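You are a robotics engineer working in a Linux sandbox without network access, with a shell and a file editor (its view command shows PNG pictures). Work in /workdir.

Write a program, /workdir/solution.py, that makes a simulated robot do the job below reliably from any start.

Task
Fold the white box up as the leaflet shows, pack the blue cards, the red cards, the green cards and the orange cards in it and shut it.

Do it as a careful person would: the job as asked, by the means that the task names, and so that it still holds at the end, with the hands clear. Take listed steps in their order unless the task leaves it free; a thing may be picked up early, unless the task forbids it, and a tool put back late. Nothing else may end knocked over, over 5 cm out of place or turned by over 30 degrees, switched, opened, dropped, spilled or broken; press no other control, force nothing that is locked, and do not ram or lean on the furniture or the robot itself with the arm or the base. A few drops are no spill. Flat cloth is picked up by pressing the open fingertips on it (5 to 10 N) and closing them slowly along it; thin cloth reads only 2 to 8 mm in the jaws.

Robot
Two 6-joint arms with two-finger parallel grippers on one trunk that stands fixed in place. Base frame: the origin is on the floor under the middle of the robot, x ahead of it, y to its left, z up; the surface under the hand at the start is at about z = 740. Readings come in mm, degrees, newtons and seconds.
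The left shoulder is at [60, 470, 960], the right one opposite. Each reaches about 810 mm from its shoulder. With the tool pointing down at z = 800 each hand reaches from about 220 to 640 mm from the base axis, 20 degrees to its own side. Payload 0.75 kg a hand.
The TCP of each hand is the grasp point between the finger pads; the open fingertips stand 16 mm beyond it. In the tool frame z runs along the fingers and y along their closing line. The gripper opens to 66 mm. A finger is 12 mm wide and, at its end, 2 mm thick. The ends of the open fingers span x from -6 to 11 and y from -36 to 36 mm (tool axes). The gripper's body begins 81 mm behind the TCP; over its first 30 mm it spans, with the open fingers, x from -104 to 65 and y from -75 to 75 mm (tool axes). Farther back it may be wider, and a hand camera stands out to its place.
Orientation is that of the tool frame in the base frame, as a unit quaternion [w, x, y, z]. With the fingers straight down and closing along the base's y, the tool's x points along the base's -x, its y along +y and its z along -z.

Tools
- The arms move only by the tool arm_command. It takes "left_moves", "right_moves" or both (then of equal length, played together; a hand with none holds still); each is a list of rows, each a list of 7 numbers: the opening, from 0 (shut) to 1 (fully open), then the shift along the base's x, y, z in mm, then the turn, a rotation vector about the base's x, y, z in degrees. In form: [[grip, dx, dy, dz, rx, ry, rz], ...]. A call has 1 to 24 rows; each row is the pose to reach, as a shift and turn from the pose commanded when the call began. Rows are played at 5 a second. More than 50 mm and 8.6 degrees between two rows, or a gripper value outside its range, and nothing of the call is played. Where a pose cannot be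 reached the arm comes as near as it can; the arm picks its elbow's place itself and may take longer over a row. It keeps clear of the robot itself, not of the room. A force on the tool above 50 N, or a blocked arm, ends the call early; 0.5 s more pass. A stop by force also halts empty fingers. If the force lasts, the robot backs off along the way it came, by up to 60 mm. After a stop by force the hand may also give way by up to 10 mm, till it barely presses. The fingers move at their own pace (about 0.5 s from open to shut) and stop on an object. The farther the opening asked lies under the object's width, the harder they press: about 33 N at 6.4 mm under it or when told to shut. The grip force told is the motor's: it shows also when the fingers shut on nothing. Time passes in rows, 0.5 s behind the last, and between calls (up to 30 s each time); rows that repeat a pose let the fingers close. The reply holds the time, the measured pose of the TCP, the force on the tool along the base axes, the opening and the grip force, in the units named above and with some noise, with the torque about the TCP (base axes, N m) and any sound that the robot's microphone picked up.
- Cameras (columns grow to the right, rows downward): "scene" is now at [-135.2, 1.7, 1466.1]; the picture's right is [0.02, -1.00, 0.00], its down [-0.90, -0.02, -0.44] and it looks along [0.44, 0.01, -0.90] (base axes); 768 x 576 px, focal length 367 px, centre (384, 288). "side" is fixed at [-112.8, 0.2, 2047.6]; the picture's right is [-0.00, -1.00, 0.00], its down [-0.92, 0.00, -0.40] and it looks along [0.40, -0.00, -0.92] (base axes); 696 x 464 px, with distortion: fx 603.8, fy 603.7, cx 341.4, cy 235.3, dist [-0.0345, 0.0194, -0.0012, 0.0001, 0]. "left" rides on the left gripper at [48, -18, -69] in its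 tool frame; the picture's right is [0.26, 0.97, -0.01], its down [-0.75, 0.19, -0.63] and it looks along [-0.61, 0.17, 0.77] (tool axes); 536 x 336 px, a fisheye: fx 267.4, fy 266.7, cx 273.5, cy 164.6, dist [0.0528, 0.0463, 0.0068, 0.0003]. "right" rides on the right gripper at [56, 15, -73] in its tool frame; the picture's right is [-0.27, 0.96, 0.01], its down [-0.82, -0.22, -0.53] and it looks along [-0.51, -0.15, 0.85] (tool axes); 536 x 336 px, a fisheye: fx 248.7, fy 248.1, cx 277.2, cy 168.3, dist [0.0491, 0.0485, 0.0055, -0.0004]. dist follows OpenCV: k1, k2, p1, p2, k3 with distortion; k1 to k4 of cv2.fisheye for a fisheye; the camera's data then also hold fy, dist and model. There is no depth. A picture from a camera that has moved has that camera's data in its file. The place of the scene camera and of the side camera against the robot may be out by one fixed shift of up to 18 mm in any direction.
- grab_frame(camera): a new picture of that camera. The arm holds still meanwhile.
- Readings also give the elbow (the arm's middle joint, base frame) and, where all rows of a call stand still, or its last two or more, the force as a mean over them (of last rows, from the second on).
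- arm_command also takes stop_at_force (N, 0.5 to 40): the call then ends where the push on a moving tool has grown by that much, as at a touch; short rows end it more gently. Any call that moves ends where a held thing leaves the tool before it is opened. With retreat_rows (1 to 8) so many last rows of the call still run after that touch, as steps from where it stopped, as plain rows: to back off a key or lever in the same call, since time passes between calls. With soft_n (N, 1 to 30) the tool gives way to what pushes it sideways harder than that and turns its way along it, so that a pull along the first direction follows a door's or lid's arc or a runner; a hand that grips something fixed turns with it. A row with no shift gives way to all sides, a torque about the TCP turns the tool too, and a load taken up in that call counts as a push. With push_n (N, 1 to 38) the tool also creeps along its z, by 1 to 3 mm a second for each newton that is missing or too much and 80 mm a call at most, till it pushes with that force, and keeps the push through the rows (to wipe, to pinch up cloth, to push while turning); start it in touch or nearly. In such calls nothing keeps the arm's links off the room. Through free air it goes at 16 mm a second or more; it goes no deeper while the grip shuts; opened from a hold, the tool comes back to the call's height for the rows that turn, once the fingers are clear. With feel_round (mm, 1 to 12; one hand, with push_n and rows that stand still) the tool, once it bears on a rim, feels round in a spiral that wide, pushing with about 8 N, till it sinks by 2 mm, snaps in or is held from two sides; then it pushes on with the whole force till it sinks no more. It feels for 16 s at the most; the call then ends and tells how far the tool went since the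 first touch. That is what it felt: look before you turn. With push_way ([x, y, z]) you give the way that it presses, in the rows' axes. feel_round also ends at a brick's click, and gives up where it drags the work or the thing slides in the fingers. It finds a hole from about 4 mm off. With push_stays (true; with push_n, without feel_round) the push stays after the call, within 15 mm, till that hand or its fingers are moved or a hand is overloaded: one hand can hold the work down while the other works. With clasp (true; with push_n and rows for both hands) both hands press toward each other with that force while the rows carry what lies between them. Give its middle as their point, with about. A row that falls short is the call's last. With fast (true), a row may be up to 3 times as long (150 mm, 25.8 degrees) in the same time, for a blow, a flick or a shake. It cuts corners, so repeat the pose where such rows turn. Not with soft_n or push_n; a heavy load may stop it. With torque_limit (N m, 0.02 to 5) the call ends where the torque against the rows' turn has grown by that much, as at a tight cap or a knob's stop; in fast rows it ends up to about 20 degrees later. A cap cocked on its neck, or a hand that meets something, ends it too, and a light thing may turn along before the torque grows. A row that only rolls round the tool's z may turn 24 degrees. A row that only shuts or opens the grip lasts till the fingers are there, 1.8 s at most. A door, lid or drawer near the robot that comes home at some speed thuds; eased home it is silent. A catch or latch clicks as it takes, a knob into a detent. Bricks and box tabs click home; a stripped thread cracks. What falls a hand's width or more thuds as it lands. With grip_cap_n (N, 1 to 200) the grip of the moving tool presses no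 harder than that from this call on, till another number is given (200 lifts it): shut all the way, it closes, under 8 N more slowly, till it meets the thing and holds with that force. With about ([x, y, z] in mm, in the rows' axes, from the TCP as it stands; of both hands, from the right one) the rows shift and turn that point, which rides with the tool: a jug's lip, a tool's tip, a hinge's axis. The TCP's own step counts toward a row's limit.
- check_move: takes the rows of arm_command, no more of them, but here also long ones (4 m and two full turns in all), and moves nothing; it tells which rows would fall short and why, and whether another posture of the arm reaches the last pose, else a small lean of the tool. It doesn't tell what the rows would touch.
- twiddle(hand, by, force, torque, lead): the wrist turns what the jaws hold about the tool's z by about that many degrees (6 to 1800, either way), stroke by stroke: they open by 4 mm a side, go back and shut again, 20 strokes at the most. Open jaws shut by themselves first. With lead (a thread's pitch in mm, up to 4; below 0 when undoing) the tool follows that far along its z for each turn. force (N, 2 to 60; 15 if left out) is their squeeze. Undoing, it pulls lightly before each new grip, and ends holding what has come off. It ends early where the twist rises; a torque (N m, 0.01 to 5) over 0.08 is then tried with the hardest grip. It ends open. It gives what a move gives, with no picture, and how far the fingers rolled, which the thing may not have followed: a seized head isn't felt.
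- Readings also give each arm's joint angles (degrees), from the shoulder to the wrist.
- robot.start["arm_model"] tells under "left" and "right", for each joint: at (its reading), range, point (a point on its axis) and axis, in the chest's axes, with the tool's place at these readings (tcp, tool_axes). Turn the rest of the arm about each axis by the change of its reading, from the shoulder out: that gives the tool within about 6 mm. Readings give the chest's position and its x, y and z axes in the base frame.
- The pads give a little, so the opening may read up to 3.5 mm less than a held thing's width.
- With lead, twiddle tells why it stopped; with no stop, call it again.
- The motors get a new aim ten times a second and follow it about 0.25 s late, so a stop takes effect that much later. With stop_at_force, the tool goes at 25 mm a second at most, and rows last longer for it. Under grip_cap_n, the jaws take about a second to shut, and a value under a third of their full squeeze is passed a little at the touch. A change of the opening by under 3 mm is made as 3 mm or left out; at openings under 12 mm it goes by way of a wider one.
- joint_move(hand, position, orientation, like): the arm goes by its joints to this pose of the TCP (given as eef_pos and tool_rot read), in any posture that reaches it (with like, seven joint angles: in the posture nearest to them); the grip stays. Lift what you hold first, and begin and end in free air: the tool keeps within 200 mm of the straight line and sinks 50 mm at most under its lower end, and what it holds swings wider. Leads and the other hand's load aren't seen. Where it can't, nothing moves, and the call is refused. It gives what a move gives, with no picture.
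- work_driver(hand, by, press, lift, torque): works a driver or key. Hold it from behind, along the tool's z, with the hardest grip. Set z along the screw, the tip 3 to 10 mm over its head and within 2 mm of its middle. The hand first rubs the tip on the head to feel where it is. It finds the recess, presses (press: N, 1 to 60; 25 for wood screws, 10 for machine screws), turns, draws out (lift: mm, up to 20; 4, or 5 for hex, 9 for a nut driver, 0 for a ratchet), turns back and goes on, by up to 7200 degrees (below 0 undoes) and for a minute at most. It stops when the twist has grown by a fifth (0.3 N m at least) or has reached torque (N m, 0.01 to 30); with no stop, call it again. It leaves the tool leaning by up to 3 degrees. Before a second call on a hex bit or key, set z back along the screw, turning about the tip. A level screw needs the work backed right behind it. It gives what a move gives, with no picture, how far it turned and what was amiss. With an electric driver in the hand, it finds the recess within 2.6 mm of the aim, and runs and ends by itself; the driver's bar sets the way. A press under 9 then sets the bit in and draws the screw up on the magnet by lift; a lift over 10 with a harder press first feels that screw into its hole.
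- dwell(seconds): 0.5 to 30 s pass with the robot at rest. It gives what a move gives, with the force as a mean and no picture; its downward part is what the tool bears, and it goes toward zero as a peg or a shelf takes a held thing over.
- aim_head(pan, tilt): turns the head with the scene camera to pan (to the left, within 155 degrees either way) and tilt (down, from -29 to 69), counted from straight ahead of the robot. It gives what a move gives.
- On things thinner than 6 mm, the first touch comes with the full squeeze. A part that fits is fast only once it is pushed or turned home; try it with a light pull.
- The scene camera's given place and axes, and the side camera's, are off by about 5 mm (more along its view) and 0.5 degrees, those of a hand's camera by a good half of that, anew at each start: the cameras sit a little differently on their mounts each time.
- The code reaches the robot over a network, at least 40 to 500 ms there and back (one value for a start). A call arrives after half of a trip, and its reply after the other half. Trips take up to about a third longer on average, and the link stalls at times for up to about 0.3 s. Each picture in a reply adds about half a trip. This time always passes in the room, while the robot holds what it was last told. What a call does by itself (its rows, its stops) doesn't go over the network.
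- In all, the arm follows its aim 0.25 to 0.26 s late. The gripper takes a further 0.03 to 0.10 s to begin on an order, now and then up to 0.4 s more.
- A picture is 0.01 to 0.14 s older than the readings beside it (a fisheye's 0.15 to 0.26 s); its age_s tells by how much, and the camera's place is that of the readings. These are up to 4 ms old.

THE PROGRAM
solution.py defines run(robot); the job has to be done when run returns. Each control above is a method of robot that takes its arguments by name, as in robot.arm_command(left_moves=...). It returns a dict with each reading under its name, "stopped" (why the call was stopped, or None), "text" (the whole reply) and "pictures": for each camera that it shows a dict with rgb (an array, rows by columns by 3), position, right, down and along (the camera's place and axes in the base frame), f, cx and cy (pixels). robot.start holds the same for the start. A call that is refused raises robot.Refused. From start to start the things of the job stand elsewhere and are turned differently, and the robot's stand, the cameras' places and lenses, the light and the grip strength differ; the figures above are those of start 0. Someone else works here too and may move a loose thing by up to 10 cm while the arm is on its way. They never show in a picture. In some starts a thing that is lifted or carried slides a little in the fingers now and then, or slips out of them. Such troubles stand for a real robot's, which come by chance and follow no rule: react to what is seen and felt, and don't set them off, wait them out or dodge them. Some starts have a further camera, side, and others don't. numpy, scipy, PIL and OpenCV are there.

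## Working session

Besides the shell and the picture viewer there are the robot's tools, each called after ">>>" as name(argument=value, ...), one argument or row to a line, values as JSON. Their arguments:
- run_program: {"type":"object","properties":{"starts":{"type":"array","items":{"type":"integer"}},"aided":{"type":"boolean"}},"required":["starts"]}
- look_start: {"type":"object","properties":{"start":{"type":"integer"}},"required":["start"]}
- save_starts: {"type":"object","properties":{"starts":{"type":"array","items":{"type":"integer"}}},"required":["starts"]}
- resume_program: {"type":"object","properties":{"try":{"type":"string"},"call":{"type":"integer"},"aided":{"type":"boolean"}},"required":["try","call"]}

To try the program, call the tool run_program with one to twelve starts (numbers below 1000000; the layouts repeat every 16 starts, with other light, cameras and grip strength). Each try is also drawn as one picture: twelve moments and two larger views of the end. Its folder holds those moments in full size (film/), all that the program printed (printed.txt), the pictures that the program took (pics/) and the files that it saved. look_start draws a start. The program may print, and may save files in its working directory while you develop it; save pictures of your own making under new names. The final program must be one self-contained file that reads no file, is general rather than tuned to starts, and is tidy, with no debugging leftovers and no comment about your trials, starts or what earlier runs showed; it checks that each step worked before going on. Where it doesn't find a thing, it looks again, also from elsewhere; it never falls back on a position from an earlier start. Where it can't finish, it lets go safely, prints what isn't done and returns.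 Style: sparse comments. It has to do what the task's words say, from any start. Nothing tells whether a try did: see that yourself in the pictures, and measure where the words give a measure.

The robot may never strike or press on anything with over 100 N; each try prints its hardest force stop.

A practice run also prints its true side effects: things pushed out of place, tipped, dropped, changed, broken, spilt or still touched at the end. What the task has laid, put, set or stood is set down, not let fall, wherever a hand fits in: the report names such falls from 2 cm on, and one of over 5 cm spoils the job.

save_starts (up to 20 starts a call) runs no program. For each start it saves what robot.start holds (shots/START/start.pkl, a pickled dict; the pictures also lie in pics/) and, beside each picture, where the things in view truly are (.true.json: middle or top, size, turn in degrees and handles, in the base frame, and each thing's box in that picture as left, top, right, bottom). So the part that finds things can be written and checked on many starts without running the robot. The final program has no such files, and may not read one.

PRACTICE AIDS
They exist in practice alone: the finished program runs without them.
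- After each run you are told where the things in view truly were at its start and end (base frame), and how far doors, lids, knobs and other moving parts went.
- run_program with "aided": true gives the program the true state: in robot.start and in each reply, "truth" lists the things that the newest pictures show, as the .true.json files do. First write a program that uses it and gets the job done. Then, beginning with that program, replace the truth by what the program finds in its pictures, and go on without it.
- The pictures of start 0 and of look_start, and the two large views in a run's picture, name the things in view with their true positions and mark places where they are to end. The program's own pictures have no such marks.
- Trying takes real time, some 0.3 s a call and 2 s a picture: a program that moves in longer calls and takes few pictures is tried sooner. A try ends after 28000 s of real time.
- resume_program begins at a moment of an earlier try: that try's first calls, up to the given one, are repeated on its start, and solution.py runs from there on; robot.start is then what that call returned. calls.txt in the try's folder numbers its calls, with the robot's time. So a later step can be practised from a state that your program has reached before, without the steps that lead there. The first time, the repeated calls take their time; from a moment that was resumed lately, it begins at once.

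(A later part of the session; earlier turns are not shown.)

```bash
cd /workdir && cat src/a_core*.py src/b_vision*.py
```

```text
"""Fold the white mailer box, pack the four card packs in it and shut it.

Lengths are in mm, angles in degrees, forces in N.  The box frame has u away
from the robot, v toward the lid and z up from the table; it is mirrored where
the lid lies to the right, so that one set of moves serves both ways round.
"""
import re

import cv2
import numpy as np
from scipy.optimize import least_squares
from scipy.spatial.transform import Rotation

HANDS = ('left', 'right')
UP = np.array([0.0, 0.0, 1.0])
TABLE_Z = 740.0
OPEN = 66.0
TIP = np.array([3.2, 0.0, 16.0])
WRIST = np.array([0.0, 0.0, -200.0])
inv = np.linalg.inv
norm = np.linalg.norm


class Trouble(Exception):
    """An attempt that went wrong."""


class Unfinished(Exception):
    """A step that could not be done."""


def expect(condition, complaint):
    if not condition:
        raise Trouble(complaint)


# ---------------------------------------------------------------- geometry

def sin(a):
    return np.sin(np.radians(a))


def cos(a):
    return np.cos(np.radians(a))


def heading(v):
    return np.degrees(np.arctan2(v[1], v[0]))


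def wrap(a, period=360):
    return (a + period / 2) % period - period / 2


def unit(v):
    v = np.asarray(v, float)
    return v / (norm(v, axis=-1, keepdims=True) + 1e-12)


def rot(vector):
    return Rotation.from_rotvec(vector, degrees=True).as_matrix()


def turn_of(matrix):
    return Rotation.from_matrix(matrix).as_rotvec(degrees=True)


def frame(position=(0, 0, 0), axes=np.eye(3)):
    out = np.eye(4)
    out[:3, :3] = axes
    out[:3, 3] = position
    return out


def squared_up(columns):
    u, _, v = np.linalg.svd(np.array(columns, float).T)
    return u @ v


def apply(pose, points):
    return np.asarray(points, float) @ pose[:3, :3].T + pose[:3, 3]


def nudge(twist, pivot):
    axes = rot(twist[3:])
    return frame(twist[:3] + pivot - axes @ pivot, axes)


def difference(a, b):
    return np.r_[a[:3, 3] - b[:3, 3], turn_of(a[:3, :3] @ b[:3, :3].T)]


def attitude(lean_u, lean_v, spin):
    """Tool axes for a hand leaning that way; at spin 0 its camera is on the -u side."""
    z = -unit([sin(lean_u) / cos(lean_u), sin(lean_v) / cos(lean_v), 1])
    y = unit(np.cross(z, [-cos(spin), -sin(spin), 0]))
    return np.array([np.cross(y, z), y, z]).T


def read_pose(reply, hand):
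    w, x, y, z = reply[hand + '_tool_rot']
    return frame(reply[hand + '_eef_pos'], Rotation.from_quat([x, y, z, w]).as_matrix())


class Aim:
    """A tool pose with an opening and the force that the tool is to exert there."""

    def __init__(self, pose, gap, force=(0, 0, 0)):
        self.pose, self.gap, self.force = pose, gap, np.array(force, float)

    @classmethod
    def at(cls, where, point, stance, gap, finger=0, force=(0, 0, 0)):
        """Puts a fingertip (finger: its side on the tool's y) on a point of a frame."""
        axes = attitude(*stance)
        tip = TIP + [0, finger * gap / 2, 0]
        local = frame(point - axes @ tip + UP * 5 * abs(axes[2, 0]), axes)
        mirror = np.diag([1, np.sign(np.linalg.det(where)), 1, 1])
        return cls(where @ local @ mirror, gap, where[:3, :3] @ force)

    def moved(self, shift=(0, 0, 0), gap=None, force=(0, 0, 0)):
        return Aim(frame(shift) @ self.pose, self.gap if gap is None else gap, force)

    def numbers(self):
        """Place, tilt from straight down and spin about the tool's own axis."""
        z = self.pose[:3, 2]
        tilt = unit(np.cross(z, UP)) * np.degrees(np.arctan2(norm(z[:2]), -z[2]))
        return np.r_[self.pose[:3, 3], tilt[:2], heading(-rot(-tilt) @ self.pose[:3, 0])]

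    def toward(self, other, t):
        n = self.numbers() * (1 - t) + other.numbers() * t
        return Aim(frame(n[:3], rot([*n[3:5], 0]) @ attitude(0, 0, n[5])),
                   self.gap * (1 - t) + other.gap * t, self.force * (1 - t) + other.force * t)


# -------------------------------------------------------------------- arms

class Arm:
    """Kinematics of one arm, with its sag, friction and softness."""

    JOINTS = [0, 1, 3, 4, 5, 6]
    FRICTION = np.array([0.25, 0.75, 0.43, 0.17, 0.17, 0.33])
    SOFTNESS = np.degrees(1e-3) / np.array([95.0, 265.0, 220.0, 60.0, 75.0, 20.0])

    def __init__(self, start, hand):
        model = start['arm_model'][hand]
        chest = np.array(start['chest position'])
        self.hand = hand
        self.side = 1 if hand == 'left' else -1
        self.home = np.array(model['at'])[self.JOINTS]
        self.points = np.array(model['point'])[self.JOINTS] + chest
        self.axes = unit(np.array(model['axis'])[self.JOINTS])
        self.limits = np.array(model['range'])[self.JOINTS]
        self.tool = frame(model['tcp'] + chest, squared_up(model['tool_axes']))
        self.offset = np.zeros(6)
        self.mount = np.eye(4)
        self.trim = np.zeros(6)
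        self.sense = np.zeros(6)
        self.read(start)
        self.q = self.measured
        self.aim = Aim(self.forward(self.q), self.gap)
        self.command = self.forward(self.q - 0.72 * self.sag(*self.chain(self.q)[:2]))

    def chain(self, q):
        """Tool pose, Jacobian and the joints' places."""
        turns = rot(self.axes * (q - self.home)[:, None])
        axes, points = np.empty((6, 3)), np.empty((6, 3))
        turned, shift = np.eye(3), np.zeros(3)
        for j in range(6):
            axes[j], points[j] = turned @ self.axes[j], turned @ self.points[j] + shift
            turned = turned @ turns[j]
            shift = points[j] - turned @ self.points[j]
        pose = frame(shift, turned) @ self.tool
        return pose, np.vstack([np.cross(axes, pose[:3, 3] - points).T, axes.T]), points

    def forward(self, q):
        return self.chain(q)[0]

    def inverse(self, pose, q):
        for _ in range(40):
            now, jacobian, _ = self.chain(q)
            error = difference(pose, now)
            if abs(error).max() < 0.01:
                return q
            error[3:] = np.radians(error[3:])
            step = np.degrees(np.linalg.solve(jacobian, error))
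            q = q + step * min(1, 20 / abs(step).max())
        return None

    @staticmethod
    def sag(pose, jacobian):
        hand = -np.cross(jacobian[3:].T, pose[:3, 2])[:, 2]
        wrist = (-jacobian[2] - 200 * hand) / 300
        return np.array([0, 0.9 * wrist[1] - 0.3 * wrist[2] + 0.25 * hand[1],
                         0.7 * wrist[2], 0.55 * hand[3], 0.5 * hand[4], 0])

    def read(self, reply):
        self.reading = read_pose(reply, self.hand)
        self.angles = list(reply[self.hand + '_joint angles'])
        rough = np.array(self.angles)[self.JOINTS]
        finer = self.inverse(self.reading, rough)
        self.measured = rough if finer is None else finer
        self.gap = reply[self.hand + '_finger_gap']

    @property
    def pose(self):
        return self.forward(self.measured + self.offset)

    def span(self, pose):
        return apply(pose, WRIST) - self.points[1]

    def eased(self, pose):
        """The pose, leaned a little toward the shoulder where the arm would be stretched out."""
        axis = np.cross(pose[:3, :3] @ (TIP - WRIST), unit(self.span(pose)))
        lean = np.clip(np.degrees((norm(self.span(pose)) - 573) / norm(axis)), 0, 8)
        return nudge(np.r_[0, 0, 0, unit(axis) * lean], apply(pose, TIP)) @ pose

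    def strain(self, aim):
        """Zero for an easy pose; grows toward the ends of the reach and of the joints."""
        reach = norm(self.span(aim.pose))
        q = self.inverse(aim.pose, self.home) if reach < 590 else None
        if q is None:
            return 1000.0
        room = min(np.delete(q - self.limits[:, 0], 2).min(), (self.limits[:, 1] - q).min())
        return 3 * (max(0, reach - 560) + max(0, 25 - room) + max(0, 30 - q[4]))

    def rows(self, aims, step):
        """The way through these aims, cut into short rows."""
        rows, last = [], self.aim
        for aim in aims:
            change = aim.numbers() - last.numbers()
            count = 1 + int(max(norm(change[:3]) / step, norm(change[3:]) / 6.5,
                                norm(aim.force - last.force) / 8))
            rows += [last.toward(aim, (k + 1) / count) for k in range(count)]
            last = aim
        return rows

    def order(self, aim):
        """The pose to command next so that the tool truly follows the aim."""
        q = self.inverse(self.eased(aim.pose), self.q)
        expect(q is not None, f'a place is out of reach of the {self.hand} arm')
        self.sense = np.clip(self.sense + (q - self.q) / 0.2, -1, 1)
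        self.q, self.aim = q, aim
        pose, jacobian, _ = self.chain(q)
        load = np.r_[aim.force, np.cross(pose[:3, :3] @ TIP, aim.force)]
        return self.forward(q - self.offset - self.sag(pose, jacobian) + self.trim
                            + self.FRICTION * self.sense + self.SOFTNESS * (load @ jacobian))


# ----------------------------------------------------------------- the box

def blank_panels():
    """name: (parent, point on the crease, outward direction, outline of the flat panel)"""
    def both(half):
        return half + [(-u, v) for u, v in half[::-1]]

    panels = {
        'floor': (None, (0, 0), (0, 0), both([(106.5, -81.5), (106.5, 81.5)])),
        'front': ('floor', (0, -81.5), (0, -1), both([(108, -130.8), (108, -81.5)])),
        'top': ('front', (0, -130.8), (0, -1), both([(103.5, -137.5), (103.5, -130.8)])),
        'inner': ('top', (0, -137.5), (0, -1), both([
            (41.3, -183), (44, -186.1), (74.5, -186.1), (77.3, -183), (101.5, -183),
            (103.5, -137.5)])),
        'back': ('floor', (0, 81.5), (0, 1), both([(106.8, 81.5), (106.8, 130.6)])),
        'lid': ('back', (0, 130.6), (0, 1), both([(102, 130.6), (102, 283.5)])),
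        'flap': ('lid', (0, 283.5), (0, 1), both([(97.6, 283.5), (85.1, 324.5)])),
    }
    pairs = {
        'side': ('floor', (106.5, 0), (1, 0),
                 [(106.5, -78.3), (155.7, -78.3), (155.7, 78.3), (106.5, 78.3)]),
        'front ear': ('side', (132, -78.3), (0, -1),
                      [(110, -78.3), (110, -137), (143.5, -137), (153.6, -117), (153.6, -78.3)]),
        'back ear': ('side', (132, 78.3), (0, 1),
                     [(153.8, 78.3), (153.8, 113), (143.8, 133), (110, 133), (110, 78.3)]),
        'wing': ('lid', (102, 207), (1, 0),
                 [(102, 134.4), (111.4, 137), (119.6, 142.2), (127.9, 151.2), (136.1, 164),
                  (143.9, 179.7), (143.9, 260.5), (102, 277.5)]),
    }
    for end, s in ENDS.items():
        for name, (parent, point, outward, outline) in pairs.items():
            panels[f'{end} {name}'] = (
                f'{end} side' if parent == 'side' else parent, (s * point[0], point[1]),
                (s * outward[0], outward[1]), [(s * u, v) for u, v in outline][::s])
    return panels


ENDS = {'far': 1, 'near': -1}
BOARD = 3.0
PANELS = blank_panels()
NAMES = list(PANELS)
SLOTS = [[(u, -72.2), (u + 37, -72.2), (u + 37, -77), (u, -77)] for u in (-77, 40)]
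MAP_ORIGIN = np.array([-170.0, -200.0])


def panel_maps():
    maps = np.zeros((len(NAMES), 1080, 680), np.uint8)
    for image, name in zip(maps, NAMES):
        cv2.fillPoly(image, [np.int32(np.round((PANELS[name][3] - MAP_ORIGIN) * 2))], 1)
    return maps


def edge_samples(spacing=4.0):
    rows = []
    outlines = [(k, PANELS[name][3], 0) for k, name in enumerate(NAMES)]
    for k, outline, slot in outlines + [(0, outline, 1) for outline in SLOTS]:
        corners = np.array(outline, float)
        for a, b in zip(corners, np.roll(corners, -1, 0)):
            length = norm(b - a)
            if length > 4.5:
                count, along = max(1, int((length - 3) / spacing)), unit(b - a)
                for s in (np.arange(count) - (count - 1) / 2) * spacing:
                    rows.append((k, slot, *((a + b) / 2 + s * along), 0, along[1], -along[0], 0))
    rows = np.array(rows)
    return rows[:, 0].astype(int), rows[:, 1] > 0, rows[:, 2:5], rows[:, 5:]


def carries(hinge, name):
    return name is not None and (name == hinge or carries(hinge, PANELS[name][0]))


PANEL_MAPS = panel_maps()
EDGE_PANEL, EDGE_OF_SLOT, EDGE_POINT, EDGE_NORMAL = edge_samples()
EDGE_IS_CUT = ~PANEL_MAPS.any(0)[tuple(
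    np.int32((EDGE_POINT[:, :2] + EDGE_NORMAL[:, :2] * 1.2 - MAP_ORIGIN) * 2 + 0.5).T[::-1])]
CARRIED = {hinge: np.array([carries(hinge, name) for name in NAMES]) for hinge in NAMES}


def crease(name):
    """A point on a panel's crease, its outward direction and its axis, on the flat blank."""
    _, point, outward, _ = PANELS[name]
    outward = np.array([*outward, 0.0])
    return np.array([*point, BOARD / 2]), outward, np.cross(outward, UP)


class Box:
    def __init__(self, pose, angles=None):
        self.pose = pose
        self.angles = dict(angles or dict.fromkeys(NAMES[1:], 0.0))

    def bent(self, angles):
        return Box(self.pose, {**self.angles, **angles})

    def frames(self):
        """For each panel, the map from the flat blank to the room."""
        out = {'floor': self.pose}
        for name in NAMES[1:]:
            point, _, axis = crease(name)
            fold = nudge(np.r_[0, 0, 0, axis * self.angles[name]], point)
            out[name] = out[PANELS[name][0]] @ fold
        return out

    def corners(self):
        return [apply(pose, [(*p, BOARD / 2) for p in PANELS[name][3]])
                for name, pose in self.frames().items()]


# ------------------------------------------------------------------ seeing

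class View:
    """A picture with its camera's pose, and how far that pose may be out."""

    def __init__(self, picture):
        self.data = picture
        self.pose = frame(picture['position'],
                          squared_up([picture[k] for k in ('right', 'down', 'along')]))
        self.pivot = self.pose[:3, 3]
        self.doubt = (0.3, 0.02)
        self.rgb = rgb = np.asarray(picture['rgb'], np.float32)
        paleness = np.log((2 * rgb[..., 2] + 10) / (rgb[..., 0] + rgb[..., 1] + 10))
        self.white = np.percentile(rgb[..., 2], 97)
        dark = np.float32(rgb.max(2) < 0.38 * np.percentile(rgb.max(2), 97))
        hands = cv2.morphologyEx(dark, cv2.MORPH_OPEN, np.ones((5, 5)))
        self.layers = np.dstack([rgb[..., 2], paleness, hands])

    def pixels(self, points):
        d = self.data
        x, y, z = np.moveaxis((points - self.pose[:3, 3]) @ self.pose[:3, :3], -1, 0)
        k = d.get('dist')
        if d.get('model') == 'fisheye':
            r = np.hypot(x, y) + 1e-9
            t = np.arctan2(r, z)
            scale = t * np.polyval([*k[::-1], 1], t * t) / r
            a, b = x * scale, y * scale
        else:
            a, b = x / np.maximum(z, 1), y / np.maximum(z, 1)
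            if k is not None:
                r = a * a + b * b
                scale = np.polyval([k[4], k[1], k[0], 1], r)
                a, b = (a * scale + 2 * k[2] * a * b + k[3] * (r + 2 * a * a),
                        b * scale + 2 * k[3] * a * b + k[2] * (r + 2 * b * b))
        return np.stack([d['cx'] + d['f'] * a, d['cy'] + (d.get('fy') or d['f']) * b], -1)

    def shows(self, pixels, margin=5):
        size = np.array(self.rgb.shape[1::-1])
        return ((pixels > margin) & (pixels < size - 1 - margin)).all(-1)

    def across(self, points, along, outward):
        """Pixels of points on edges, and the edges' outward normals in the picture."""
        p = self.pixels(points)
        n = unit((self.pixels(points + along) - p)[:, ::-1] * [1, -1])
        return p, n * np.sign((n * (self.pixels(points + outward) - p)).sum(1))[:, None]


def sample(image, pixels):
    pixels = np.float32(pixels)
    return cv2.remap(image, pixels[..., 0], pixels[..., 1], cv2.INTER_LINEAR)


def first_hit(frames, eye, points, skip):
    """How far along the rays from the eye to the points (1 there) a panel is met."""
    nearest = np.full(len(points), np.inf)
    for k, pose in enumerate(frames):
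        back = inv(pose)
        a = apply(back, eye)
        ray = apply(back, points) - a
        for level in (0, BOARD):
            t = (level - a[2]) / (ray[:, 2] + 1e-9)
            cell = np.clip((a[:2] + t[:, None] * ray[:, :2] - MAP_ORIGIN) * 2 + 0.5,
                           0, [679, 1079]).astype(int)
            hit = (PANEL_MAPS[k, cell[:, 1], cell[:, 0]] > 0) & (t > 0) & (skip != k)
            nearest[hit] = np.minimum(nearest[hit], t[hit])
    return nearest


def outline_in(view, box):
    """Edge points of the box that stand against the table or show the board's brown core."""
    frames = np.array([*box.frames().values()])
    eye = view.pose[:3, 3]
    height = np.array([apply(inv(pose), eye)[2] for pose in frames])[EDGE_PANEL]
    axes, origin = frames[EDGE_PANEL, :3, :3], frames[EDGE_PANEL, :3, 3]
    flat = EDGE_POINT + np.outer(height > BOARD / 2, UP * BOARD)
    points = np.einsum('nij,nj->ni', axes, flat) + origin
    outward = np.einsum('nij,nj->ni', axes, EDGE_NORMAL)
    along = np.cross(outward, axes[:, :, 2])
    distance = norm(points - eye, axis=1)
    beside = unit(np.cross(along, points - eye))
    facing = (beside * outward).sum(1)
    beside *= (np.sign(facing) * distance * 3.5 / view.data['f'])[:, None]
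    keep = np.isinf(first_hit(frames, eye, points + beside, EDGE_PANEL)) & (abs(facing) > 0.12)
    keep |= EDGE_OF_SLOT | EDGE_IS_CUT & ((outward * (eye - points)).sum(1) > 0.5 * distance)
    keep &= EDGE_IS_CUT | EDGE_OF_SLOT | (points[:, 2] > box.pose[2, 3] + 12)
    keep &= first_hit(frames, eye, points, EDGE_PANEL) > 1 - 1 / distance
    keep &= np.isfinite(first_hit(frames, eye, points - beside, -1))
    keep &= view.shows(view.pixels(points))
    return (EDGE_PANEL[keep], points[keep],
            *view.across(points[keep], along[keep], outward[keep]))


def edge_strength(view, pixels, normals, reach):
    """Along each normal: how strongly white board gives way to something else."""
    steps = np.arange(-reach - 3, reach + 3.1, 0.5)
    profile = sample(view.layers, pixels[:, None] + normals[:, None] * steps[:, None])
    blue, pale, hands = np.moveaxis(profile, -1, 0)
    slope = (blue[:, 4:-8] - blue[:, 8:-4]) / view.white
    browner = pale[:, :-12] - np.minimum(pale[:, 8:-4], pale[:, 12:]) > 0.05
    board = (blue[:, :-12] > 0.4 * view.white) & (browner | (slope > 0.2))
    clear = hands[:, :-12] + hands[:, 12:] < 0.1
    return steps[6:-6], slope, slope * (board & clear), clear.all(1)


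def find_edges(view, pixels, normals, reach):
    steps, slope, strength, _ = edge_strength(view, pixels, normals, reach)
    rows = np.arange(len(pixels))
    best = np.clip((strength * (1 - 0.3 * abs(steps) / reach)).argmax(1), 1, len(steps) - 2)
    a, b, c = (slope[rows, best + k] for k in (-1, 0, 1))
    found = (strength[rows, best] > 0.04) & (b >= a) & (b >= c)
    return found, steps[best] + 0.25 * (a - c) / (a - 2 * b + c - 1e-9)


def agreement(view, box, panels=None):
    """From -1 to 1 for each edge point that no hand hides: does the picture show it?"""
    panel, _, pixels, normals = outline_in(view, box)
    if len(panel) == 0:
        return np.zeros(1)
    *_, strength, clear = edge_strength(view, pixels, normals, 1)
    marks = 2 * np.tanh((strength * [0.5, 0.85, 1, 0.85, 0.5]).max(1).clip(0) / 0.12) - 1
    return np.r_[0, marks[clear if panels is None else clear & panels[panel]]]


class Fit:
    """Moves a box, some of its creases and the cameras till its outline lies on the edges seen."""

    def __init__(self, views, box, doubt, hinges=None, reaches=(8, 5, 3, 3)):
        self.views, self.box, self.hinges = views, box, list(hinges or {})
        doubts = [*doubt, *(hinges or {}).values()]
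        self.size = len(doubts)
        for view in views:
            doubts += list(np.repeat(view.doubt, 3))
        self.prior = np.array(doubts, float) ** -2
        self.total = np.zeros(len(doubts))
        for reach in reaches:
            matches = [self.match(view, reach) for view in views]
            for k in range(6):
                self.improve(matches, max(0.6, reach / 3 * 0.65 ** k))
        good = [m[0][abs(self.misfit(v, m)) < 1.2] for v, m in zip(views, matches)]
        self.counts = [len(g) for g in good]
        self.support = dict(zip(NAMES, np.bincount(np.concatenate(good), minlength=len(NAMES))))
        self.spread = np.sqrt(np.diag(inv(self.information)))

    def match(self, view, reach):
        panel, points, pixels, normals = outline_in(view, self.box)
        if len(panel) == 0:
            return panel, points, pixels, normals
        found, shift = find_edges(view, pixels, normals, reach)
        back = inv(np.array([*self.box.frames().values()]))[panel]
        flat = np.einsum('nij,nj->ni', back[:, :3, :3], points) + back[:, :3, 3]
        return panel[found], flat[found], (pixels + normals * shift[:, None])[found], normals[found]

    def placed(self, panel, flat):
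        poses = np.array([*self.box.frames().values()])[panel]
        return np.einsum('nij,nj->ni', poses[:, :3, :3], flat) + poses[:, :3, 3]

    def misfit(self, view, match):
        panel, flat, seen, normals = match
        return ((seen - view.pixels(self.placed(panel, flat))) * normals).sum(1)

    def improve(self, matches, scale):
        frames = self.box.frames()
        centre = self.box.pose[:3, 3]
        mirror = np.sign(np.linalg.det(self.box.pose))
        self.information, pull = np.diag(self.prior), -self.prior * self.total
        for k, (view, (panel, flat, seen, normals)) in enumerate(zip(self.views, matches)):
            points = self.placed(panel, flat)
            pixels = view.pixels(points)
            error = ((seen - pixels) * normals).sum(1)
            slope = np.stack([((view.pixels(points + d * 0.01) - pixels) * normals).sum(1) * 100
                              for d in np.eye(3)], 1)
            rows = np.zeros((len(points), len(self.total)))
            rows[:, :6] = np.c_[slope, np.radians(np.cross(points - centre, slope))]
            for j, name in enumerate(self.hinges):
                point, _, axis = crease(name)
                moment = np.cross(points - apply(frames[name], point), slope)
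                rows[:, 6 + j] = (np.radians(moment @ (frames[name][:3, :3] @ axis))
                                  * mirror * CARRIED[name][panel])
            own = self.size + 6 * k
            rows[:, own:own + 6] = -np.c_[slope, np.radians(np.cross(points - view.pivot, slope))]
            weight = scale ** 2 / (scale ** 2 + error ** 2 / 2) ** 2
            self.information += (rows.T * weight) @ rows
            pull += (rows.T * weight) @ error
        step = np.linalg.solve(self.information, pull)
        self.total += step
        self.box = Box(nudge(step[:6], centre) @ self.box.pose, self.box.angles).bent(
            {name: self.box.angles[name] + step[6 + j] for j, name in enumerate(self.hinges)})
        for view, twist in zip(self.views, step[self.size:].reshape(-1, 6)):
            view.pose = nudge(twist, view.pivot) @ view.pose


def table_grid(height, cell):
    x, y = np.mgrid[120:920:cell, -680:680:cell]
    return np.dstack([x, y, np.full(x.shape, height)])


def search(view, box, yaws):
    """The box moved to where on the table its white shape suits the picture best."""
    cell, half = 4, 100
    centre, eye = box.pose[:3, 3], view.pose[:3, 3]
    grid = table_grid(centre[2], cell)
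    top = sample(view.layers[..., 0], view.pixels(grid))
    top = cv2.copyMakeBorder(top, half, half, half, half, cv2.BORDER_REPLICATE)
    scores = []
    for yaw in yaws:
        turned = Box(nudge(np.r_[np.zeros(5), yaw], centre) @ box.pose, box.angles)
        shape = np.zeros((2 * half + 1,) * 2, np.float32)
        for corners in turned.corners():
            ray = corners - eye
            cast = eye + ray * (centre[2] - eye[2]) / ray[:, 2:] - centre
            cv2.fillPoly(shape, [np.int32(np.round(cast[:, 1::-1] / cell + half))], 1)
        score = cv2.matchTemplate(top, shape - cv2.blur(shape, (9, 9)), cv2.TM_CCORR)
        at = np.unravel_index(score.argmax(), score.shape)
        scores.append((score[at], frame(grid[at], turned.pose[:3, :3])))
    return Box(max(scores, key=lambda s: s[0])[1], box.angles)


def find_blank(view):
    """The flat blank anywhere on the table, or None."""
    fits = []
    for mirror in (1, -1):
        box = Box(frame((420, 0, TABLE_Z), np.diag([1, mirror, 1])))
        fits.append(Fit([view], search(view, box, range(-90, 90, 3)), (20, 20, 15, 0.5, 0.5, 5)))
    best = max(fits, key=lambda fit: fit.counts[0])
    return best.box if best.counts[0] > 170 else None


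def table_front(view, height):
    """The table's near edge, as the coefficients of x in y."""
    def colours(x, y):
        points = np.stack(np.broadcast_arrays(x, y, height), -1)
        logs = np.log(sample(view.rgb, view.pixels(points)) + 15)
        return logs - 0.6 * logs.mean(-1, keepdims=True)

    x, y = np.mgrid[180:380:4, -400:401:10]
    wood = np.median(colours(x + 180, np.copysign(300, y) + y / 3), axis=(0, 1))
    lines = []
    for slope in np.arange(-0.2, 0.21, 0.01):
        unlike = norm(colours(x + slope * y, y) - wood, axis=2).clip(0, 0.35).mean(1)
        step = unlike[:-4] - unlike[4:]
        lines.append((step.max(), slope, x[step.argmax() + 2, 0]))
    return max(lines)[1:]


def finger_shift(view, tool):
    """The shift of a hand camera that lays the open fingers on their picture."""
    depth, width = np.linspace(2, 50, 13), np.linspace(-0.3, 6.7, 6)
    edge = np.c_[-1.8 - 0.21 * depth, 0 * depth, TIP[2] - depth]
    end = np.c_[width, 0 * width, 0 * width + TIP[2]]
    points = np.vstack([np.vstack([edge, end]) + [0, s * OPEN / 2, 0] for s in (1, -1)])
    along = np.array(([(0.21, 0, 1)] * len(edge) + [(1, 0, 0)] * len(end)) * 2)
    outward = np.array(([(-1, 0, 0)] * len(edge) + [(0, 0, 1)] * len(end)) * 2)
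    _, normals = view.across(apply(tool, points), along @ tool[:3, :3].T, outward @ tool[:3, :3].T)
    bright = view.rgb.max(2)
    bright = np.minimum(bright, np.float32(np.percentile(bright, 70)))
    shift = np.zeros(3)
    for step, count, reach in ((1, 10, 2), (0.4, 4, 1.2), (0.12, 4, 1)):
        span = slice(-count, count + 1)
        shifts = shift + np.mgrid[span, span, span].reshape(3, -1).T * step
        pixels = view.pixels(apply(tool, points - shifts[:, None]))
        image = cv2.GaussianBlur(bright, (0, 0), 0.6 * reach)
        outer, inner = (sample(image, pixels + s * reach * normals) for s in (1, -1))
        shift = shifts[((outer - inner) / np.sqrt(outer + inner + 20)).mean(1).argmax()]
    return shift
```

```bash
cd /workdir && cat src/b_y_packs.py src/c_rig.py
```

```text
# ------------------------------------------------------------ the card packs

# colour: (hue, how far it may be off, weight of the colour alone beside the white print)
HUES = {'blue': (217, 30, 0.3), 'red': (357, 14, 0.1), 'green': (145, 30, 0.3),
        'orange': (32, 14, 0)}
PACK = np.array([85.0, 55.0, 18.0])


class Pack:
    """A pack on a level top: its frame has x along the pack and its origin under the middle."""

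    def __init__(self, pose, scale, score=0.0):
        self.pose, self.scale, self.score = pose, scale, score
        self.place, self.size = pose[:3, 3], PACK * scale

    def footprint(self, margin=0):
        corners = np.array([(1, 1, 0), (1, -1, 0), (-1, -1, 0), (-1, 1, 0)])
        return apply(self.pose, corners * (self.size / 2 + margin))


def overlap(a, b):
    """Whether two sets of points cover common ground, seen from above."""
    a, b = (cv2.convexHull(np.float32(points[:, :2])) for points in (a, b))
    return cv2.intersectConvexConvex(a, b)[0] > 0


def fit_pack(view, place, yaws, reach, cell, scales=np.arange(0.9, 1.11, 0.02)):
    """The pack whose edges suit a picture best, within reach of a place."""
    half = int((reach + 70) / cell)
    flat = np.dstack([*np.mgrid[-half:half + 1, -half:half + 1] * cell,
                      np.full((2 * half + 1,) * 2, PACK[2])])
    inner = int(reach / cell)
    sight = view.pose[:3, 3] - place
    best = Pack(frame(place), 1.0)

    def shifted(image, along, across):
        return cv2.getRectSubPix(image, (2 * inner + 1,) * 2,
                                 (half + across / cell, half + along / cell))

    for yaw in yaws:
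        pose = frame(place, rot(UP * yaw))
        pixels = view.pixels(apply(pose, flat))
        top = cv2.GaussianBlur(sample(view.rgb, pixels), (0, 0), 0.8)
        clear = np.float32(view.shows(pixels) & (top.max(2) > 0.45 * np.percentile(top, 90)))
        clear = cv2.erode(clear, np.ones((5, 5)))[..., None]
        top = np.log(top + 25)
        top -= 0.4 * top.mean(2, keepdims=True)
        ends, flanks = (
            np.sqrt(norm(cv2.blur(np.gradient(top, axis=k) * clear, size), axis=2))
            for k, size in enumerate([(int(24 / cell) * 2 + 1, 1), (1, int(39 / cell) * 2 + 1)]))
        foot = sight @ pose[:3, :2] * PACK[2] / sight[2]
        for scale in scales:
            a, b = PACK[:2] * scale / 2
            score = (shifted(ends, a, 0) + shifted(ends, -a, 0)
                     + 1.5 * (shifted(flanks, 0, b) + shifted(flanks, 0, -b))
                     + 0.4 * shifted(ends, *(foot + [np.copysign(a, foot[0]), 0])) * (cell > 1)
                     + 0.4 * shifted(flanks, *(foot + [0, np.copysign(b, foot[1])])) * (cell > 1))
            at = np.unravel_index(score.argmax(), score.shape)
            if score[at] > best.score:
                best = Pack(pose @ frame([*(np.array(at) - inner) * cell, 0]), scale, score[at])
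    return best


def colour_marks(view, white, points):
    """For each colour, how much a grid of points 2 mm apart looks like a pack of it."""
    pixels = view.pixels(points)
    top = sample(view.rgb, pixels) / np.float32(white)
    ground = cv2.morphologyEx(top, cv2.MORPH_OPEN, np.ones((9, 9)))
    hue, saturation, value = np.moveaxis(cv2.cvtColor(ground, cv2.COLOR_RGB2HSV), 2, 0)
    printed = cv2.GaussianBlur((top - ground).max(2), (0, 0), 1)
    printed = np.clip((printed - np.percentile(printed, 30) - 0.05) / 0.12, 0, 1)
    vivid = view.shows(pixels) * np.clip((saturation * value - 0.06) / 0.14, 0, 1)
    return {colour: vivid * (abs(wrap(hue - middle)) < span) * (printed + plain)
            for colour, (middle, span, plain) in HUES.items()}


def white_of(view, box):
    board = apply(box.pose, np.mgrid[-60:61:10, 90:231:10, 3:4].reshape(3, -1).T)
    return np.percentile(sample(view.rgb, view.pixels(board)[None])[0], 75, axis=0)


def spot_packs(view, box, colours, taken):
    """The packs of these colours that the picture shows away from the places taken."""
    grid = table_grid(box.pose[2, 3] + PACK[2], 2)
    marks = colour_marks(view, white_of(view, box), grid)
    packs = {}
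    for colour in colours:
        free = (grid[..., 0] > 190) & (grid[..., 0] < 830) & (abs(grid[..., 1]) < 620)
        for place in [*taken, *(pack.place for pack in packs.values())]:
            free &= norm((grid - place)[..., :2], axis=2) > 50
        score, found = cv2.GaussianBlur(marks[colour] * free, (0, 0), 9), []
        floor = max(0.015, 0.35 * score.max())
        while len(found) < 4 and score.max() > floor:
            at = np.unravel_index(score.argmax(), score.shape)
            pack = fit_pack(view, grid[at] - UP * PACK[2], range(0, 180, 5), 24, 2, (0.93, 1, 1.07))
            found.append((pack.score * score[at] ** 0.25, pack))
            score[norm(grid - grid[at], axis=2) < 60] = 0
        if found:
            pack = max(found, key=lambda f: f[0])[1]
            if pack.score > 0.85:
                packs[colour] = pack
    return packs


# --------------------------------------------------------------- the robot

class Rig:
    """Moves both arms and takes pictures, in one calibrated frame."""

    def __init__(self, robot):
        self.robot = robot
        self.arms = {hand: Arm(robot.start, hand) for hand in HANDS}
        self.head_error = np.eye(4)
        self.clicks = 0

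    def take(self, reply):
        self.clicks += reply['text'].count('click')
        for arm in self.arms.values():
            arm.read(reply)
        return reply

    def move(self, paths, step=25.0, rest=0):
        """Plays lists of aims for one arm or both."""
        rows = {arm: arm.rows(aims, step) for arm, aims in paths.items()}
        length = max(map(len, rows.values())) + rest
        rows = {arm: aims + aims[-1:] * (length - len(aims)) for arm, aims in rows.items()}
        done = 0
        while done < length:
            stop = self.play({arm: aims[done:done + 24] for arm, aims in rows.items()})
            if not stop:
                done += 24
                continue
            row = re.search(r'row (\d+)', stop)
            done = min(length, done + (max(1, int(row[1])) if row else 1))
            aims = {arm: rows[arm][done - 1] if arm in rows else arm.aim
                    for arm in self.arms.values()}
            self.regain()
            expect('left the tool' in stop, stop)
            self.move({arm: [aim] for arm, aim in aims.items()}, step)

    def play(self, rows):
        """One call; returns why it ended early, if it did."""
        moves = {}
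        poses = {arm: [arm.order(aim) for aim in aims] for arm, aims in rows.items()}
        for arm, aims in rows.items():
            moves[arm.hand + '_moves'] = [
                [float(np.clip(aim.gap / OPEN, 0, 1)), *difference(pose, arm.command).tolist()]
                for aim, pose in zip(aims, poses[arm])]
        try:
            reply = self.take(self.robot.arm_command(**moves))
        except self.robot.Refused as refusal:
            return f'refused: {refusal}'
        for arm in rows:
            arm.command = poses[arm][-1]
        short = re.search(r'.*out of reach.*', reply['text'])
        return reply['stopped'] or short and short[0]

    def regain(self):
        """After a stop, gives both arms a known command again, where they stand."""
        for arm in self.arms.values():
            arm.q = arm.measured + arm.offset
            arm.command = arm.order(Aim(arm.pose, arm.aim.gap))
            x, y, z, w = Rotation.from_matrix(arm.command[:3, :3]).as_quat().tolist()
            try:
                self.take(self.robot.joint_move(
                    hand=arm.hand, position=arm.command[:3, 3].tolist(),
                    orientation=[w, x, y, z], like=arm.angles))
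            except self.robot.Refused:
                arm.command = arm.reading

    def settle(self, arm, tolerance=1.0):
        """In free air, trims the command till the tool is on its aim."""
        for _ in range(3):
            if norm(difference(arm.pose, arm.aim.pose)[:3]) < tolerance:
                return
            error = arm.q - arm.measured - arm.offset
            arm.trim = np.clip(arm.trim + 0.7 * error, -1.5, 1.5)
            arm.sense = np.clip(arm.sense + error / 0.15, -1, 1)
            self.move({arm: [arm.aim]})

    def picture(self, camera):
        return View(self.robot.grab_frame(camera=camera)['pictures'][camera])

    def view(self, camera):
        view = self.picture(camera)
        if camera in HANDS:
            arm = self.arms[camera]
            view.pose = arm.pose @ arm.mount @ inv(arm.reading) @ view.pose
            view.pivot, view.doubt = arm.pose[:3, 3], (1.5, 0.4)
        else:
            view.pose = self.head_error @ view.pose
        return view
```

```bash
cd /workdir && cat src/d_job.py
```

```text
# --------------------------------------------------------- the work bench

class Bench:
    """Keeps track of the box and the packs, and moves the hands about them."""

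    def __init__(self, robot):
        self.rig = Rig(robot)
        self.box = self.lid_arm = self.front_arm = self.table_edge = None
        self.packs, self.packed = {}, {}

    def move(self, paths, step=25, rest=0):
        self.rig.move(paths, step, rest)

    def aim(self, *args, **options):
        return Aim.at(self.box.pose, *args, **options)

    def spot(self, name, angle, out, along=0, depth=-BOARD / 2, **others):
        """In the box frame: a point of a panel, the panel's outward direction and its normal."""
        pose = Box(np.eye(4), self.box.angles).bent({**others, name: angle}).frames()[name]
        point, outward, axis = crease(name)
        return (apply(pose, point + out * outward + along * abs(axis) + depth * UP),
                pose[:3, :3] @ outward, pose[:3, 2])

    def tip(self, arm, finger=0):
        side = finger * np.sign(np.linalg.det(self.box.pose))
        return apply(inv(self.box.pose) @ arm.pose, TIP + [0, side * arm.gap / 2, 0])

    def raised(self, aim, height):
        return aim.moved(UP * max(0, self.box.pose[2, 3] + height + TIP[2] - aim.pose[2, 3]))

    def rise(self, arm, height=85):
        return [arm.aim.moved(), self.raised(arm.aim, height)]

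    def way(self, arm, aim, height=85):
        return [*self.rise(arm, height), self.raised(aim, height), aim]

    def push(self, arm, force):
        return arm.aim.moved(force=self.box.pose[:3, :3] @ force)

    def park(self, *arms):
        self.move({arm: [Aim.at(np.eye(4), (250, 400 * arm.side, 960), (0, 0, 0), OPEN)]
                   for arm in arms or self.rig.arms.values()}, step=35)

    def withdraw(self, *arms, height=100):
        """Takes the hands, in this order, to where they look along the box from its two ends."""
        for arm in arms:
            s = 1 if arm is self.lid_arm else -1
            post = self.aim((0, 65 + 265 * s, 150), (0, 0, -90 * s), OPEN)
            if norm(difference(post.pose, arm.aim.pose)) > 20:
                self.move({arm: [*self.rise(arm, height), post]}, step=32, rest=2)

    def let_go(self):
        arms = self.rig.arms.values()
        self.move({arm: [arm.aim.moved(gap=min(OPEN, arm.gap + 20) if arm.gap > 1 else 0)]
                   for arm in arms}, rest=3)
        if self.box:
            self.move({arm: self.rise(arm, 130) for arm in arms}, step=15)

    def survey(self):
        self.park()
        for pan in (0, 25, -25):
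            self.rig.take(self.rig.robot.aim_head(pan=pan, tilt=52))
            self.box = find_blank(self.rig.view('scene'))
            if self.box:
                break
        if pan:
            self.rig.take(self.rig.robot.aim_head(pan=0, tilt=52))
        expect(self.box, 'the flat box is nowhere to be seen')
        order = HANDS if np.linalg.det(self.box.pose) > 0 else HANDS[::-1]
        self.lid_arm, self.front_arm = (self.rig.arms[hand] for hand in order)
        DBG('survey', self.box.pose[:3, 3], heading(self.box.pose[:, 0]), TRUTH())

    def calibrate(self):
        """Uses the flat blank as a target to bring the arms and the cameras into one frame."""
        self.survey()
        sights = self.sight(self.front_arm, -1, -70) + self.sight(self.lid_arm, 1, 170)
        view = self.rig.view('scene')
        expect(agreement(view, self.box).mean() > 0.2, 'the box was moved')
        told = inv(self.rig.head_error) @ view.pose
        view.pivot, view.doubt = self.box.pose[:3, 3], (20, 0.6)
        Fit([view], self.box, [1e-3] * 6)
        pose = self.adjust(sights)
        self.rig.head_error = pose @ inv(self.box.pose) @ view.pose @ inv(told)
        self.box, view.pose = Box(pose), self.rig.head_error @ told
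        self.table_edge = table_front(view, pose[2, 3])
        KEEP('cal', view=view, box=self.box)
        DBG('table', np.array(self.table_edge) * [100, 1], pose[:3, 3], ERR(self))

    def sight(self, arm, s, v):
        """In several postures: the arm's joint readings, and its tool as seen against the blank."""
        stops = [((-30, v, 110), (-15, 15 * s, 0)),
                 ((60, v, 70), (-15, 30 * s, 45 * s)),
                 ((50, v + 30 * s, 60), (-5, 35 * s, 90 * s)),
                 ((-90, v, 70), (-10, 20 * s, 90 * s)),
                 ((-70, v + 50 * s, 60), (0, 5 * s, 0)),
                 ((-20, v - 30 * s, 90), (-25, 20 * s, -45 * s)),
                 ((-30, v + 30 * s, 80), (-10, 10 * s, -90 * s))]
        x, y, z = apply(self.box.pose, (0, v, 0))
        mirror = self.lid_arm.side
        over = frame((np.clip(x, 380, 430), y - mirror * v, z), np.diag([1, mirror, 1]))
        error, sights = np.eye(4), []
        for k, (point, stance) in enumerate(stops):
            aim = Aim.at(over, point, stance, OPEN)
            if k and arm.strain(aim) > 45:
                continue
            self.move({arm: [aim]}, step=35, rest=2)
            view = self.rig.picture(arm.hand)
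            if k == 0:
                arm.mount = frame(finger_shift(view, arm.reading))
            camera = arm.mount @ inv(arm.reading) @ view.pose
            view.pose = error @ arm.pose @ camera
            view.pivot, view.doubt = arm.pose[:3, 3], (12, 3)
            fit = Fit([view], self.box, [1e-3] * 6, reaches=(40, 30, 16, 8, 5, 3))
            KEEP('sight', view=view, box=self.box, counts=fit.counts, total=fit.total, spread=fit.spread, agree=agreement(view, self.box).mean())
            if fit.counts[0] > 60 and fit.spread[6:9].max() < 1:
                seen = view.pose @ inv(camera)
                error = frame(difference(seen, arm.pose)[:3])
                sights.append((arm, arm.measured, inv(self.box.pose) @ seen))
        self.park(arm)
        DBG('sights', arm.hand, len(sights), arm.mount[:3, 3])
        expect(len(sights) >= 3, f'the {arm.hand} camera did not find the box')
        return sights

    def adjust(self, sights):
        """Finds the joints' offsets that suit the sights; returns the blank's true pose."""
        centre = self.box.pose[:3, 3]
        prior = np.array([20, 20, 20, 0.3, 0.3, 2] + [0.6, 0.8, 0.8, 2, 2, 2, 0.35, 0.35, 0.35] * 2)
        level = np.r_[0, 0, 0, np.degrees(np.cross(self.box.pose[:3, 2], UP)), np.zeros(18)]

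        def misfits(x):
            pose, rows = nudge(x[:6], centre) @ self.box.pose, []
            for arm, q, seen in sights:
                own = x[6:].reshape(2, 9)[HANDS.index(arm.hand)]
                tool = arm.forward(q + own[:6]) @ frame(axes=rot(own[6:]))
                rows.append(difference(pose @ seen, tool) / [1.3, 1.3, 1.3, 0.3, 0.3, 0.3])
            return np.r_[np.ravel(rows), (x - level) / prior]

        x = least_squares(misfits, level, loss='soft_l1', f_scale=2, x_scale=prior).x
        DBG('adjust', x, misfits(x)[:-24].reshape(-1, 6).std(0))
        for arm, own in zip(self.rig.arms.values(), x[6:].reshape(2, 9)):
            arm.q = arm.q - arm.offset + own[:6]
            arm.offset, arm.mount = own[:6], frame(axes=rot(own[6:])) @ arm.mount
            arm.aim = Aim(arm.forward(arm.q), arm.aim.gap)
        return nudge(x[:6], centre) @ self.box.pose

    def locate(self):
        """Finds the box again in the head camera's picture; returns that picture."""
        view, doubt = self.rig.view('scene'), (10, 10, 0.01, 0.01, 0.01, 3)
        box = Fit([view], self.box, doubt).box
        if agreement(view, box).mean() < 0.3:
            other = Fit([view], search(view, self.box, range(-45, 46, 3)), doubt).box
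            DBG('search', agreement(view, box).mean() * 100, agreement(view, other).mean() * 100)
            box = max(box, other, key=lambda b: agreement(view, b).sum())
        self.box = box
        return view

    def confirm(self):
        """With a hand about to touch the box: is it still where it was?"""
        known = self.box
        view = self.locate()
        change = difference(self.box.pose, known.pose)
        KEEP('confirm', view=view, box=self.box, known=known)
        expect(norm(change[:2]) < 7 and abs(change[5]) < 3, 'the box was moved')
        self.box = known

    def look(self, *choices):
        """Measures the box and its creases; each choice lists the shapes that a part may have."""
        self.withdraw(self.front_arm, self.lid_arm)
        views = [self.locate(), *map(self.rig.view, HANDS)]
        KEEP('look', views=views, box=self.box, choices=choices)
        doubt = (3, 3, 0.01, 0.01, 0.01, 1)

        def refit():
            hinges = {name: 4 for name, angle in self.box.angles.items() if angle}
            self.box = Fit(views, self.box, doubt, hinges, (5, 3, 2)).box

        refit()
        for shapes in choices:
            self.box = max(map(self.box.bent, shapes), key=lambda box: sum(
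                (agreement(view, box) + 0.4).sum() for view in views))
        refit()
        DBG('look', [int(100 * agreement(view, self.box).mean()) for view in views], ERR(self))

    def hold(self, arm, point, stance, force=25, height=BOARD):
        """Pins the box to the table with shut fingertips."""
        self.move({arm: self.way(arm, self.aim((*point, 75), stance, 0), 100)}, step=35)
        self.confirm()
        down = self.aim((*point, height), stance, 0)
        self.move({arm: [down.moved(UP * 12), down.moved(UP * 5), down,
                         down.moved(force=-force * UP)]}, step=18)

    def slide_box(self, x, y, spare=0):
        """Brings the box, square to the robot, to a place where both arms can work on it."""
        for _ in range(4):
            pose = self.box.pose
            step = np.r_[x, y * self.lid_arm.side, 0, 0, 0, 0] - np.r_[
                pose[:2, 3], 0, 0, 0, heading(pose[:, 0])]
            if abs(step[0]) < 6 and abs(step[1]) < 12 and abs(step[5]) < 4:
                return
            goal = nudge(step, pose[:3, 3]) @ pose
            if norm(step[:2]) > 25 or spare:
                self.clear_way(goal, spare)
            if self.box.angles['front'] > 80:
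                self.carry_tray(goal)
            else:
                self.drag_blank(goal)
            self.box, spare = Box(goal, self.box.angles), 0
            self.look()
        raise Trouble('the box did not slide')

    def drag_blank(self, goal):
        def pad(arm, v, spin):
            choices = [[Aim.at(pose, (u, v, BOARD), (-lean, lean * np.sign(v), spin), 0)
                        for pose in (self.box.pose, goal)]
                       for lean in (0, 8, 16, 24) for u in (-20, -60)]
            return min(choices, key=lambda ends: sum(map(arm.strain, ends)))

        flat = self.box.angles['front'] + self.box.angles['top'] < 8
        pads = {self.lid_arm: pad(self.lid_arm, 200, -30),
                self.front_arm: pad(self.front_arm, -100 if flat else -25, 30)}
        self.move({arm: self.way(arm, a.moved(UP * 70), 110) for arm, (a, _) in pads.items()}, 35)
        self.confirm()
        paths, press = {}, -12 * UP
        for arm, (a, b) in pads.items():
            pull = press + 4 * unit(difference(b.pose, a.pose)[:3])
            paths[arm] = [a.moved(UP * 8), a, a.moved(force=press),
                          *(a.toward(b, t).moved(force=pull) for t in np.linspace(0, 1, 14)),
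                          b.moved(force=press), b]
        self.move(paths, step=15)
        self.move({arm: self.rise(arm, 110) for arm in pads})

    def carry_tray(self, goal):
        def pinch(pose, gap):
            return Aim.at(pose, (-30, -78.2, 22), (-15, 0, 0), gap)

        arm = self.front_arm
        self.move({arm: self.way(arm, pinch(self.box.pose, 40).moved(UP * 50))}, step=35)
        self.confirm()
        self.move({arm: [pinch(self.box.pose, 40)]}, step=15)
        self.move({arm: [pinch(self.box.pose, 0)]}, rest=2)
        expect(5 < arm.gap < 13, 'the front wall is not between the fingers')
        self.move({arm: [pinch(goal, 0)]}, step=12)
        self.move({arm: [pinch(goal, 40)]}, rest=2)
        self.move({arm: self.rise(arm)})

    # ------------------------------------------------------------- packs

    def find_packs(self):
        wanted = [colour for colour in HUES if colour not in self.packed]
        self.packs = {}
        self.park()
        for pan in (0, 30, -30):
            if pan:
                self.rig.take(self.rig.robot.aim_head(pan=pan, tilt=52))
            view = self.rig.view('scene') if pan else self.locate()
            taken = [pack.place for pack in (*self.packed.values(), *self.packs.values())]
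            self.packs.update(spot_packs(view, self.box, wanted, taken))
            KEEP('packs', view=view, box=self.box, packs=self.packs, taken=taken, wanted=wanted)
            wanted = [colour for colour in wanted if colour not in self.packs]
            if not wanted:
                break
        if pan:
            self.rig.take(self.rig.robot.aim_head(pan=0, tilt=52))
        DBG('packs', *[PERR(self, c, p) for c, p in self.packs.items()], *wanted)

    def clear_way(self, goal, spare):
        """Sets aside the packs that lie where the box is to go."""
        known = self.box.pose
        self.find_packs()
        expect(norm(difference(self.box.pose, known)) < 8, 'the box was moved')
        ground = np.vstack([corners for pose in (known, goal, goal @ frame((0, spare, 0)))
                            for corners in Box(pose, self.box.angles).corners()])
        for colour in sorted(self.packs, key=lambda c: -abs(self.packs[c].place[1])):
            if overlap(self.packs[colour].footprint(20 if spare else 8), ground):
                self.carry_pack(colour, self.free_place(colour, ground), 30)
                self.park()

    def free_place(self, colour, ground):
        pack = self.packs[colour]
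        arm = self.arm_for(pack)
        others = [ground] + [p.footprint() for c, p in self.packs.items() if c != colour]
        places = [(x, y * arm.side, self.box.pose[2, 3])
                  for x in range(290, 581, 10) for y in range(250, 441, 10)
                  if x > np.polyval(self.table_edge, y * arm.side) + 55]
        for place in sorted(places, key=lambda p: norm(p - pack.place)):
            room = Pack(frame(place), pack.scale).footprint(27)
            if not any(overlap(room, other) for other in others):
                return frame(place)
        raise Trouble(f'there is no room to set the {colour} cards aside')

    def arm_for(self, pack):
        return self.rig.arms['left' if pack.place[1] > 0 else 'right']

    @staticmethod
    def on_pack(pose, lean, gap=OPEN, height=0):
        return Aim.at(pose, (-7 * sin(lean), 0, 5 + height), (lean, 0, 0), gap)

    def plan_grasp(self, arm, start, end):
        """The easiest way to take a pack by its long sides: (cost, start, end, lean)."""
        def ways(pose):
            both = (pose, pose @ frame(axes=rot(UP * 180)))
            return [p for p in both if abs(heading(p[:, 0])) < 150]

        return min(((abs(lean) + sum(arm.strain(self.on_pack(p, lean)) for p in (a, b)), a, b, lean)
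                    for a in ways(start) for b in ways(end) for lean in range(-20, 36, 5)),
                   key=lambda plan: plan[0])

    def inspect(self, arm, colour):
        """Measures a pack with the camera of the hand that hovers over it."""
        view, pack = self.rig.view(arm.hand), self.packs[colour]
        KEEP('inspect', view=view, pack=pack, colour=colour, box=self.box)
        yaw = heading(pack.pose[:, 0])
        pack = fit_pack(view, pack.place, yaw + np.arange(-90, 90, 5), 24, 2, (0.93, 1, 1.07))
        score = pack.score
        pack = fit_pack(view, pack.place, heading(pack.pose[:, 0]) + np.arange(-4, 5), 5, 1)
        DBG('inspect', round(score * 100), PERR(self, colour, pack))
        expect(score > 0.85, f'the {colour} cards were moved')
        change = difference(pack.pose, self.packs[colour].pose)
        self.packs[colour] = pack
        return norm(change[:2]) < 8 and abs(change[5]) < 12

    def draw_near(self, arm, colour):
        """Draws a far pack toward the shoulder with a fingertip."""
        pack = self.packs[colour]
        home = heading(arm.points[1] - pack.place)
        others = [np.vstack(self.box.corners())] + [
            p.footprint() for c, p in self.packs.items() if c != colour]

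        def blocked(shift):
            swept = np.vstack([pack.footprint(), pack.footprint(18) + shift])
            return any(overlap(swept, other) for other in others)

        def touch(place):
            lean = np.interp(norm((arm.points[1] - place)[:2]), (540, 720), (0, 47))
            return Aim.at(frame(place), UP * pack.size[2],
                          (lean * cos(home), lean * sin(home), wrap(home + 180)), 0)

        shift = min((rot(UP * (home + turn)) @ [length, 0, 0]
                     for length in (80, 50) for turn in (0, 25, -25, 50, -50)), key=blocked)
        hover = touch(pack.place).moved(UP * 45, gap=OPEN)
        self.move({arm: self.way(arm, hover, 110)}, step=35, rest=2)
        self.inspect(arm, colour)
        pack = self.packs[colour]
        a, b = touch(pack.place), touch(pack.place + shift)
        self.move({arm: [a.moved(UP * 20), a.moved(UP * 6), a, a.moved(force=-7 * UP),
                         b.moved(force=2 * unit(shift) - 7 * UP), b, b.moved(UP * 40)]}, step=8)
        self.packs[colour] = Pack(frame(shift) @ pack.pose, pack.scale)

    def take_pack(self, arm, colour, goal):
        for _ in range(6):
            cost, start, end, lean = self.plan_grasp(arm, self.packs[colour].pose, goal)
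            DBG('grasp', colour, cost, heading(start[:, 0]), heading(end[:, 0]), lean)
            if max(arm.strain(self.on_pack(pose, lean)) for pose in (start, end)) > 50:
                self.draw_near(arm, colour)
                continue
            self.move({arm: self.way(arm, self.on_pack(start, lean, height=55), 70)}, 35, rest=2)
            if self.inspect(arm, colour):
                break
        else:
            raise Trouble(f'the {colour} cards are out of reach')
        pack = self.packs[colour]
        turn = wrap(heading(pack.pose[:, 0]) - heading(start[:, 0]), 180)
        grasp = self.on_pack(frame(pack.place, start[:3, :3] @ rot(UP * turn)), lean)
        self.move({arm: [grasp.moved(UP * 22)]}, step=10)
        self.rig.settle(arm)
        self.move({arm: [grasp]}, step=6)
        SHOW(self, 'down', arm)
        expect(arm.pose[2, 3] < grasp.pose[2, 3] + 7, f'a finger landed on the {colour} cards')
        self.move({arm: [grasp.moved(gap=0)]}, rest=3)
        SHOW(self, 'shut', arm)
        expect(44 < arm.gap < 64, f'the {colour} cards are not between the fingers')
        return end, lean

    def carry_pack(self, colour, goal, height):
        """Takes a pack and sets it down at a goal, coming to it at that height over the table."""
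        def check():
            expect(arm.gap > width - 4, f'the {colour} cards slipped out of the fingers')

        arm = self.arm_for(self.packs[colour])
        end, lean = self.take_pack(arm, colour, goal)
        width, down = arm.gap, self.on_pack(end, lean, 0)
        start, over = self.raised(arm.aim, height + 5), self.raised(down, height + 5)
        self.move({arm: [start]}, step=12)
        check()
        step = (over.numbers() - start.numbers()) * [1, 1, 1, 0, 0, 1]
        self.move({arm: [Aim(nudge(step * t, start.pose[:3, 3]) @ start.pose, 0)
                         for t in np.linspace(0.2, 1, 5)]}, step=20)
        check()
        self.rig.settle(arm)
        self.move({arm: [down, down.moved(force=-3 * UP)]}, step=8)
        SHOW(self, 'set', arm)
        check()
        self.move({arm: [down.moved(gap=min(OPEN, width + 8))]}, rest=3)
        self.move({arm: self.rise(arm)}, step=15)
        arm.trim = np.zeros(6)
        self.packs[colour] = Pack(end, (width + 1.2) / PACK[1])
```

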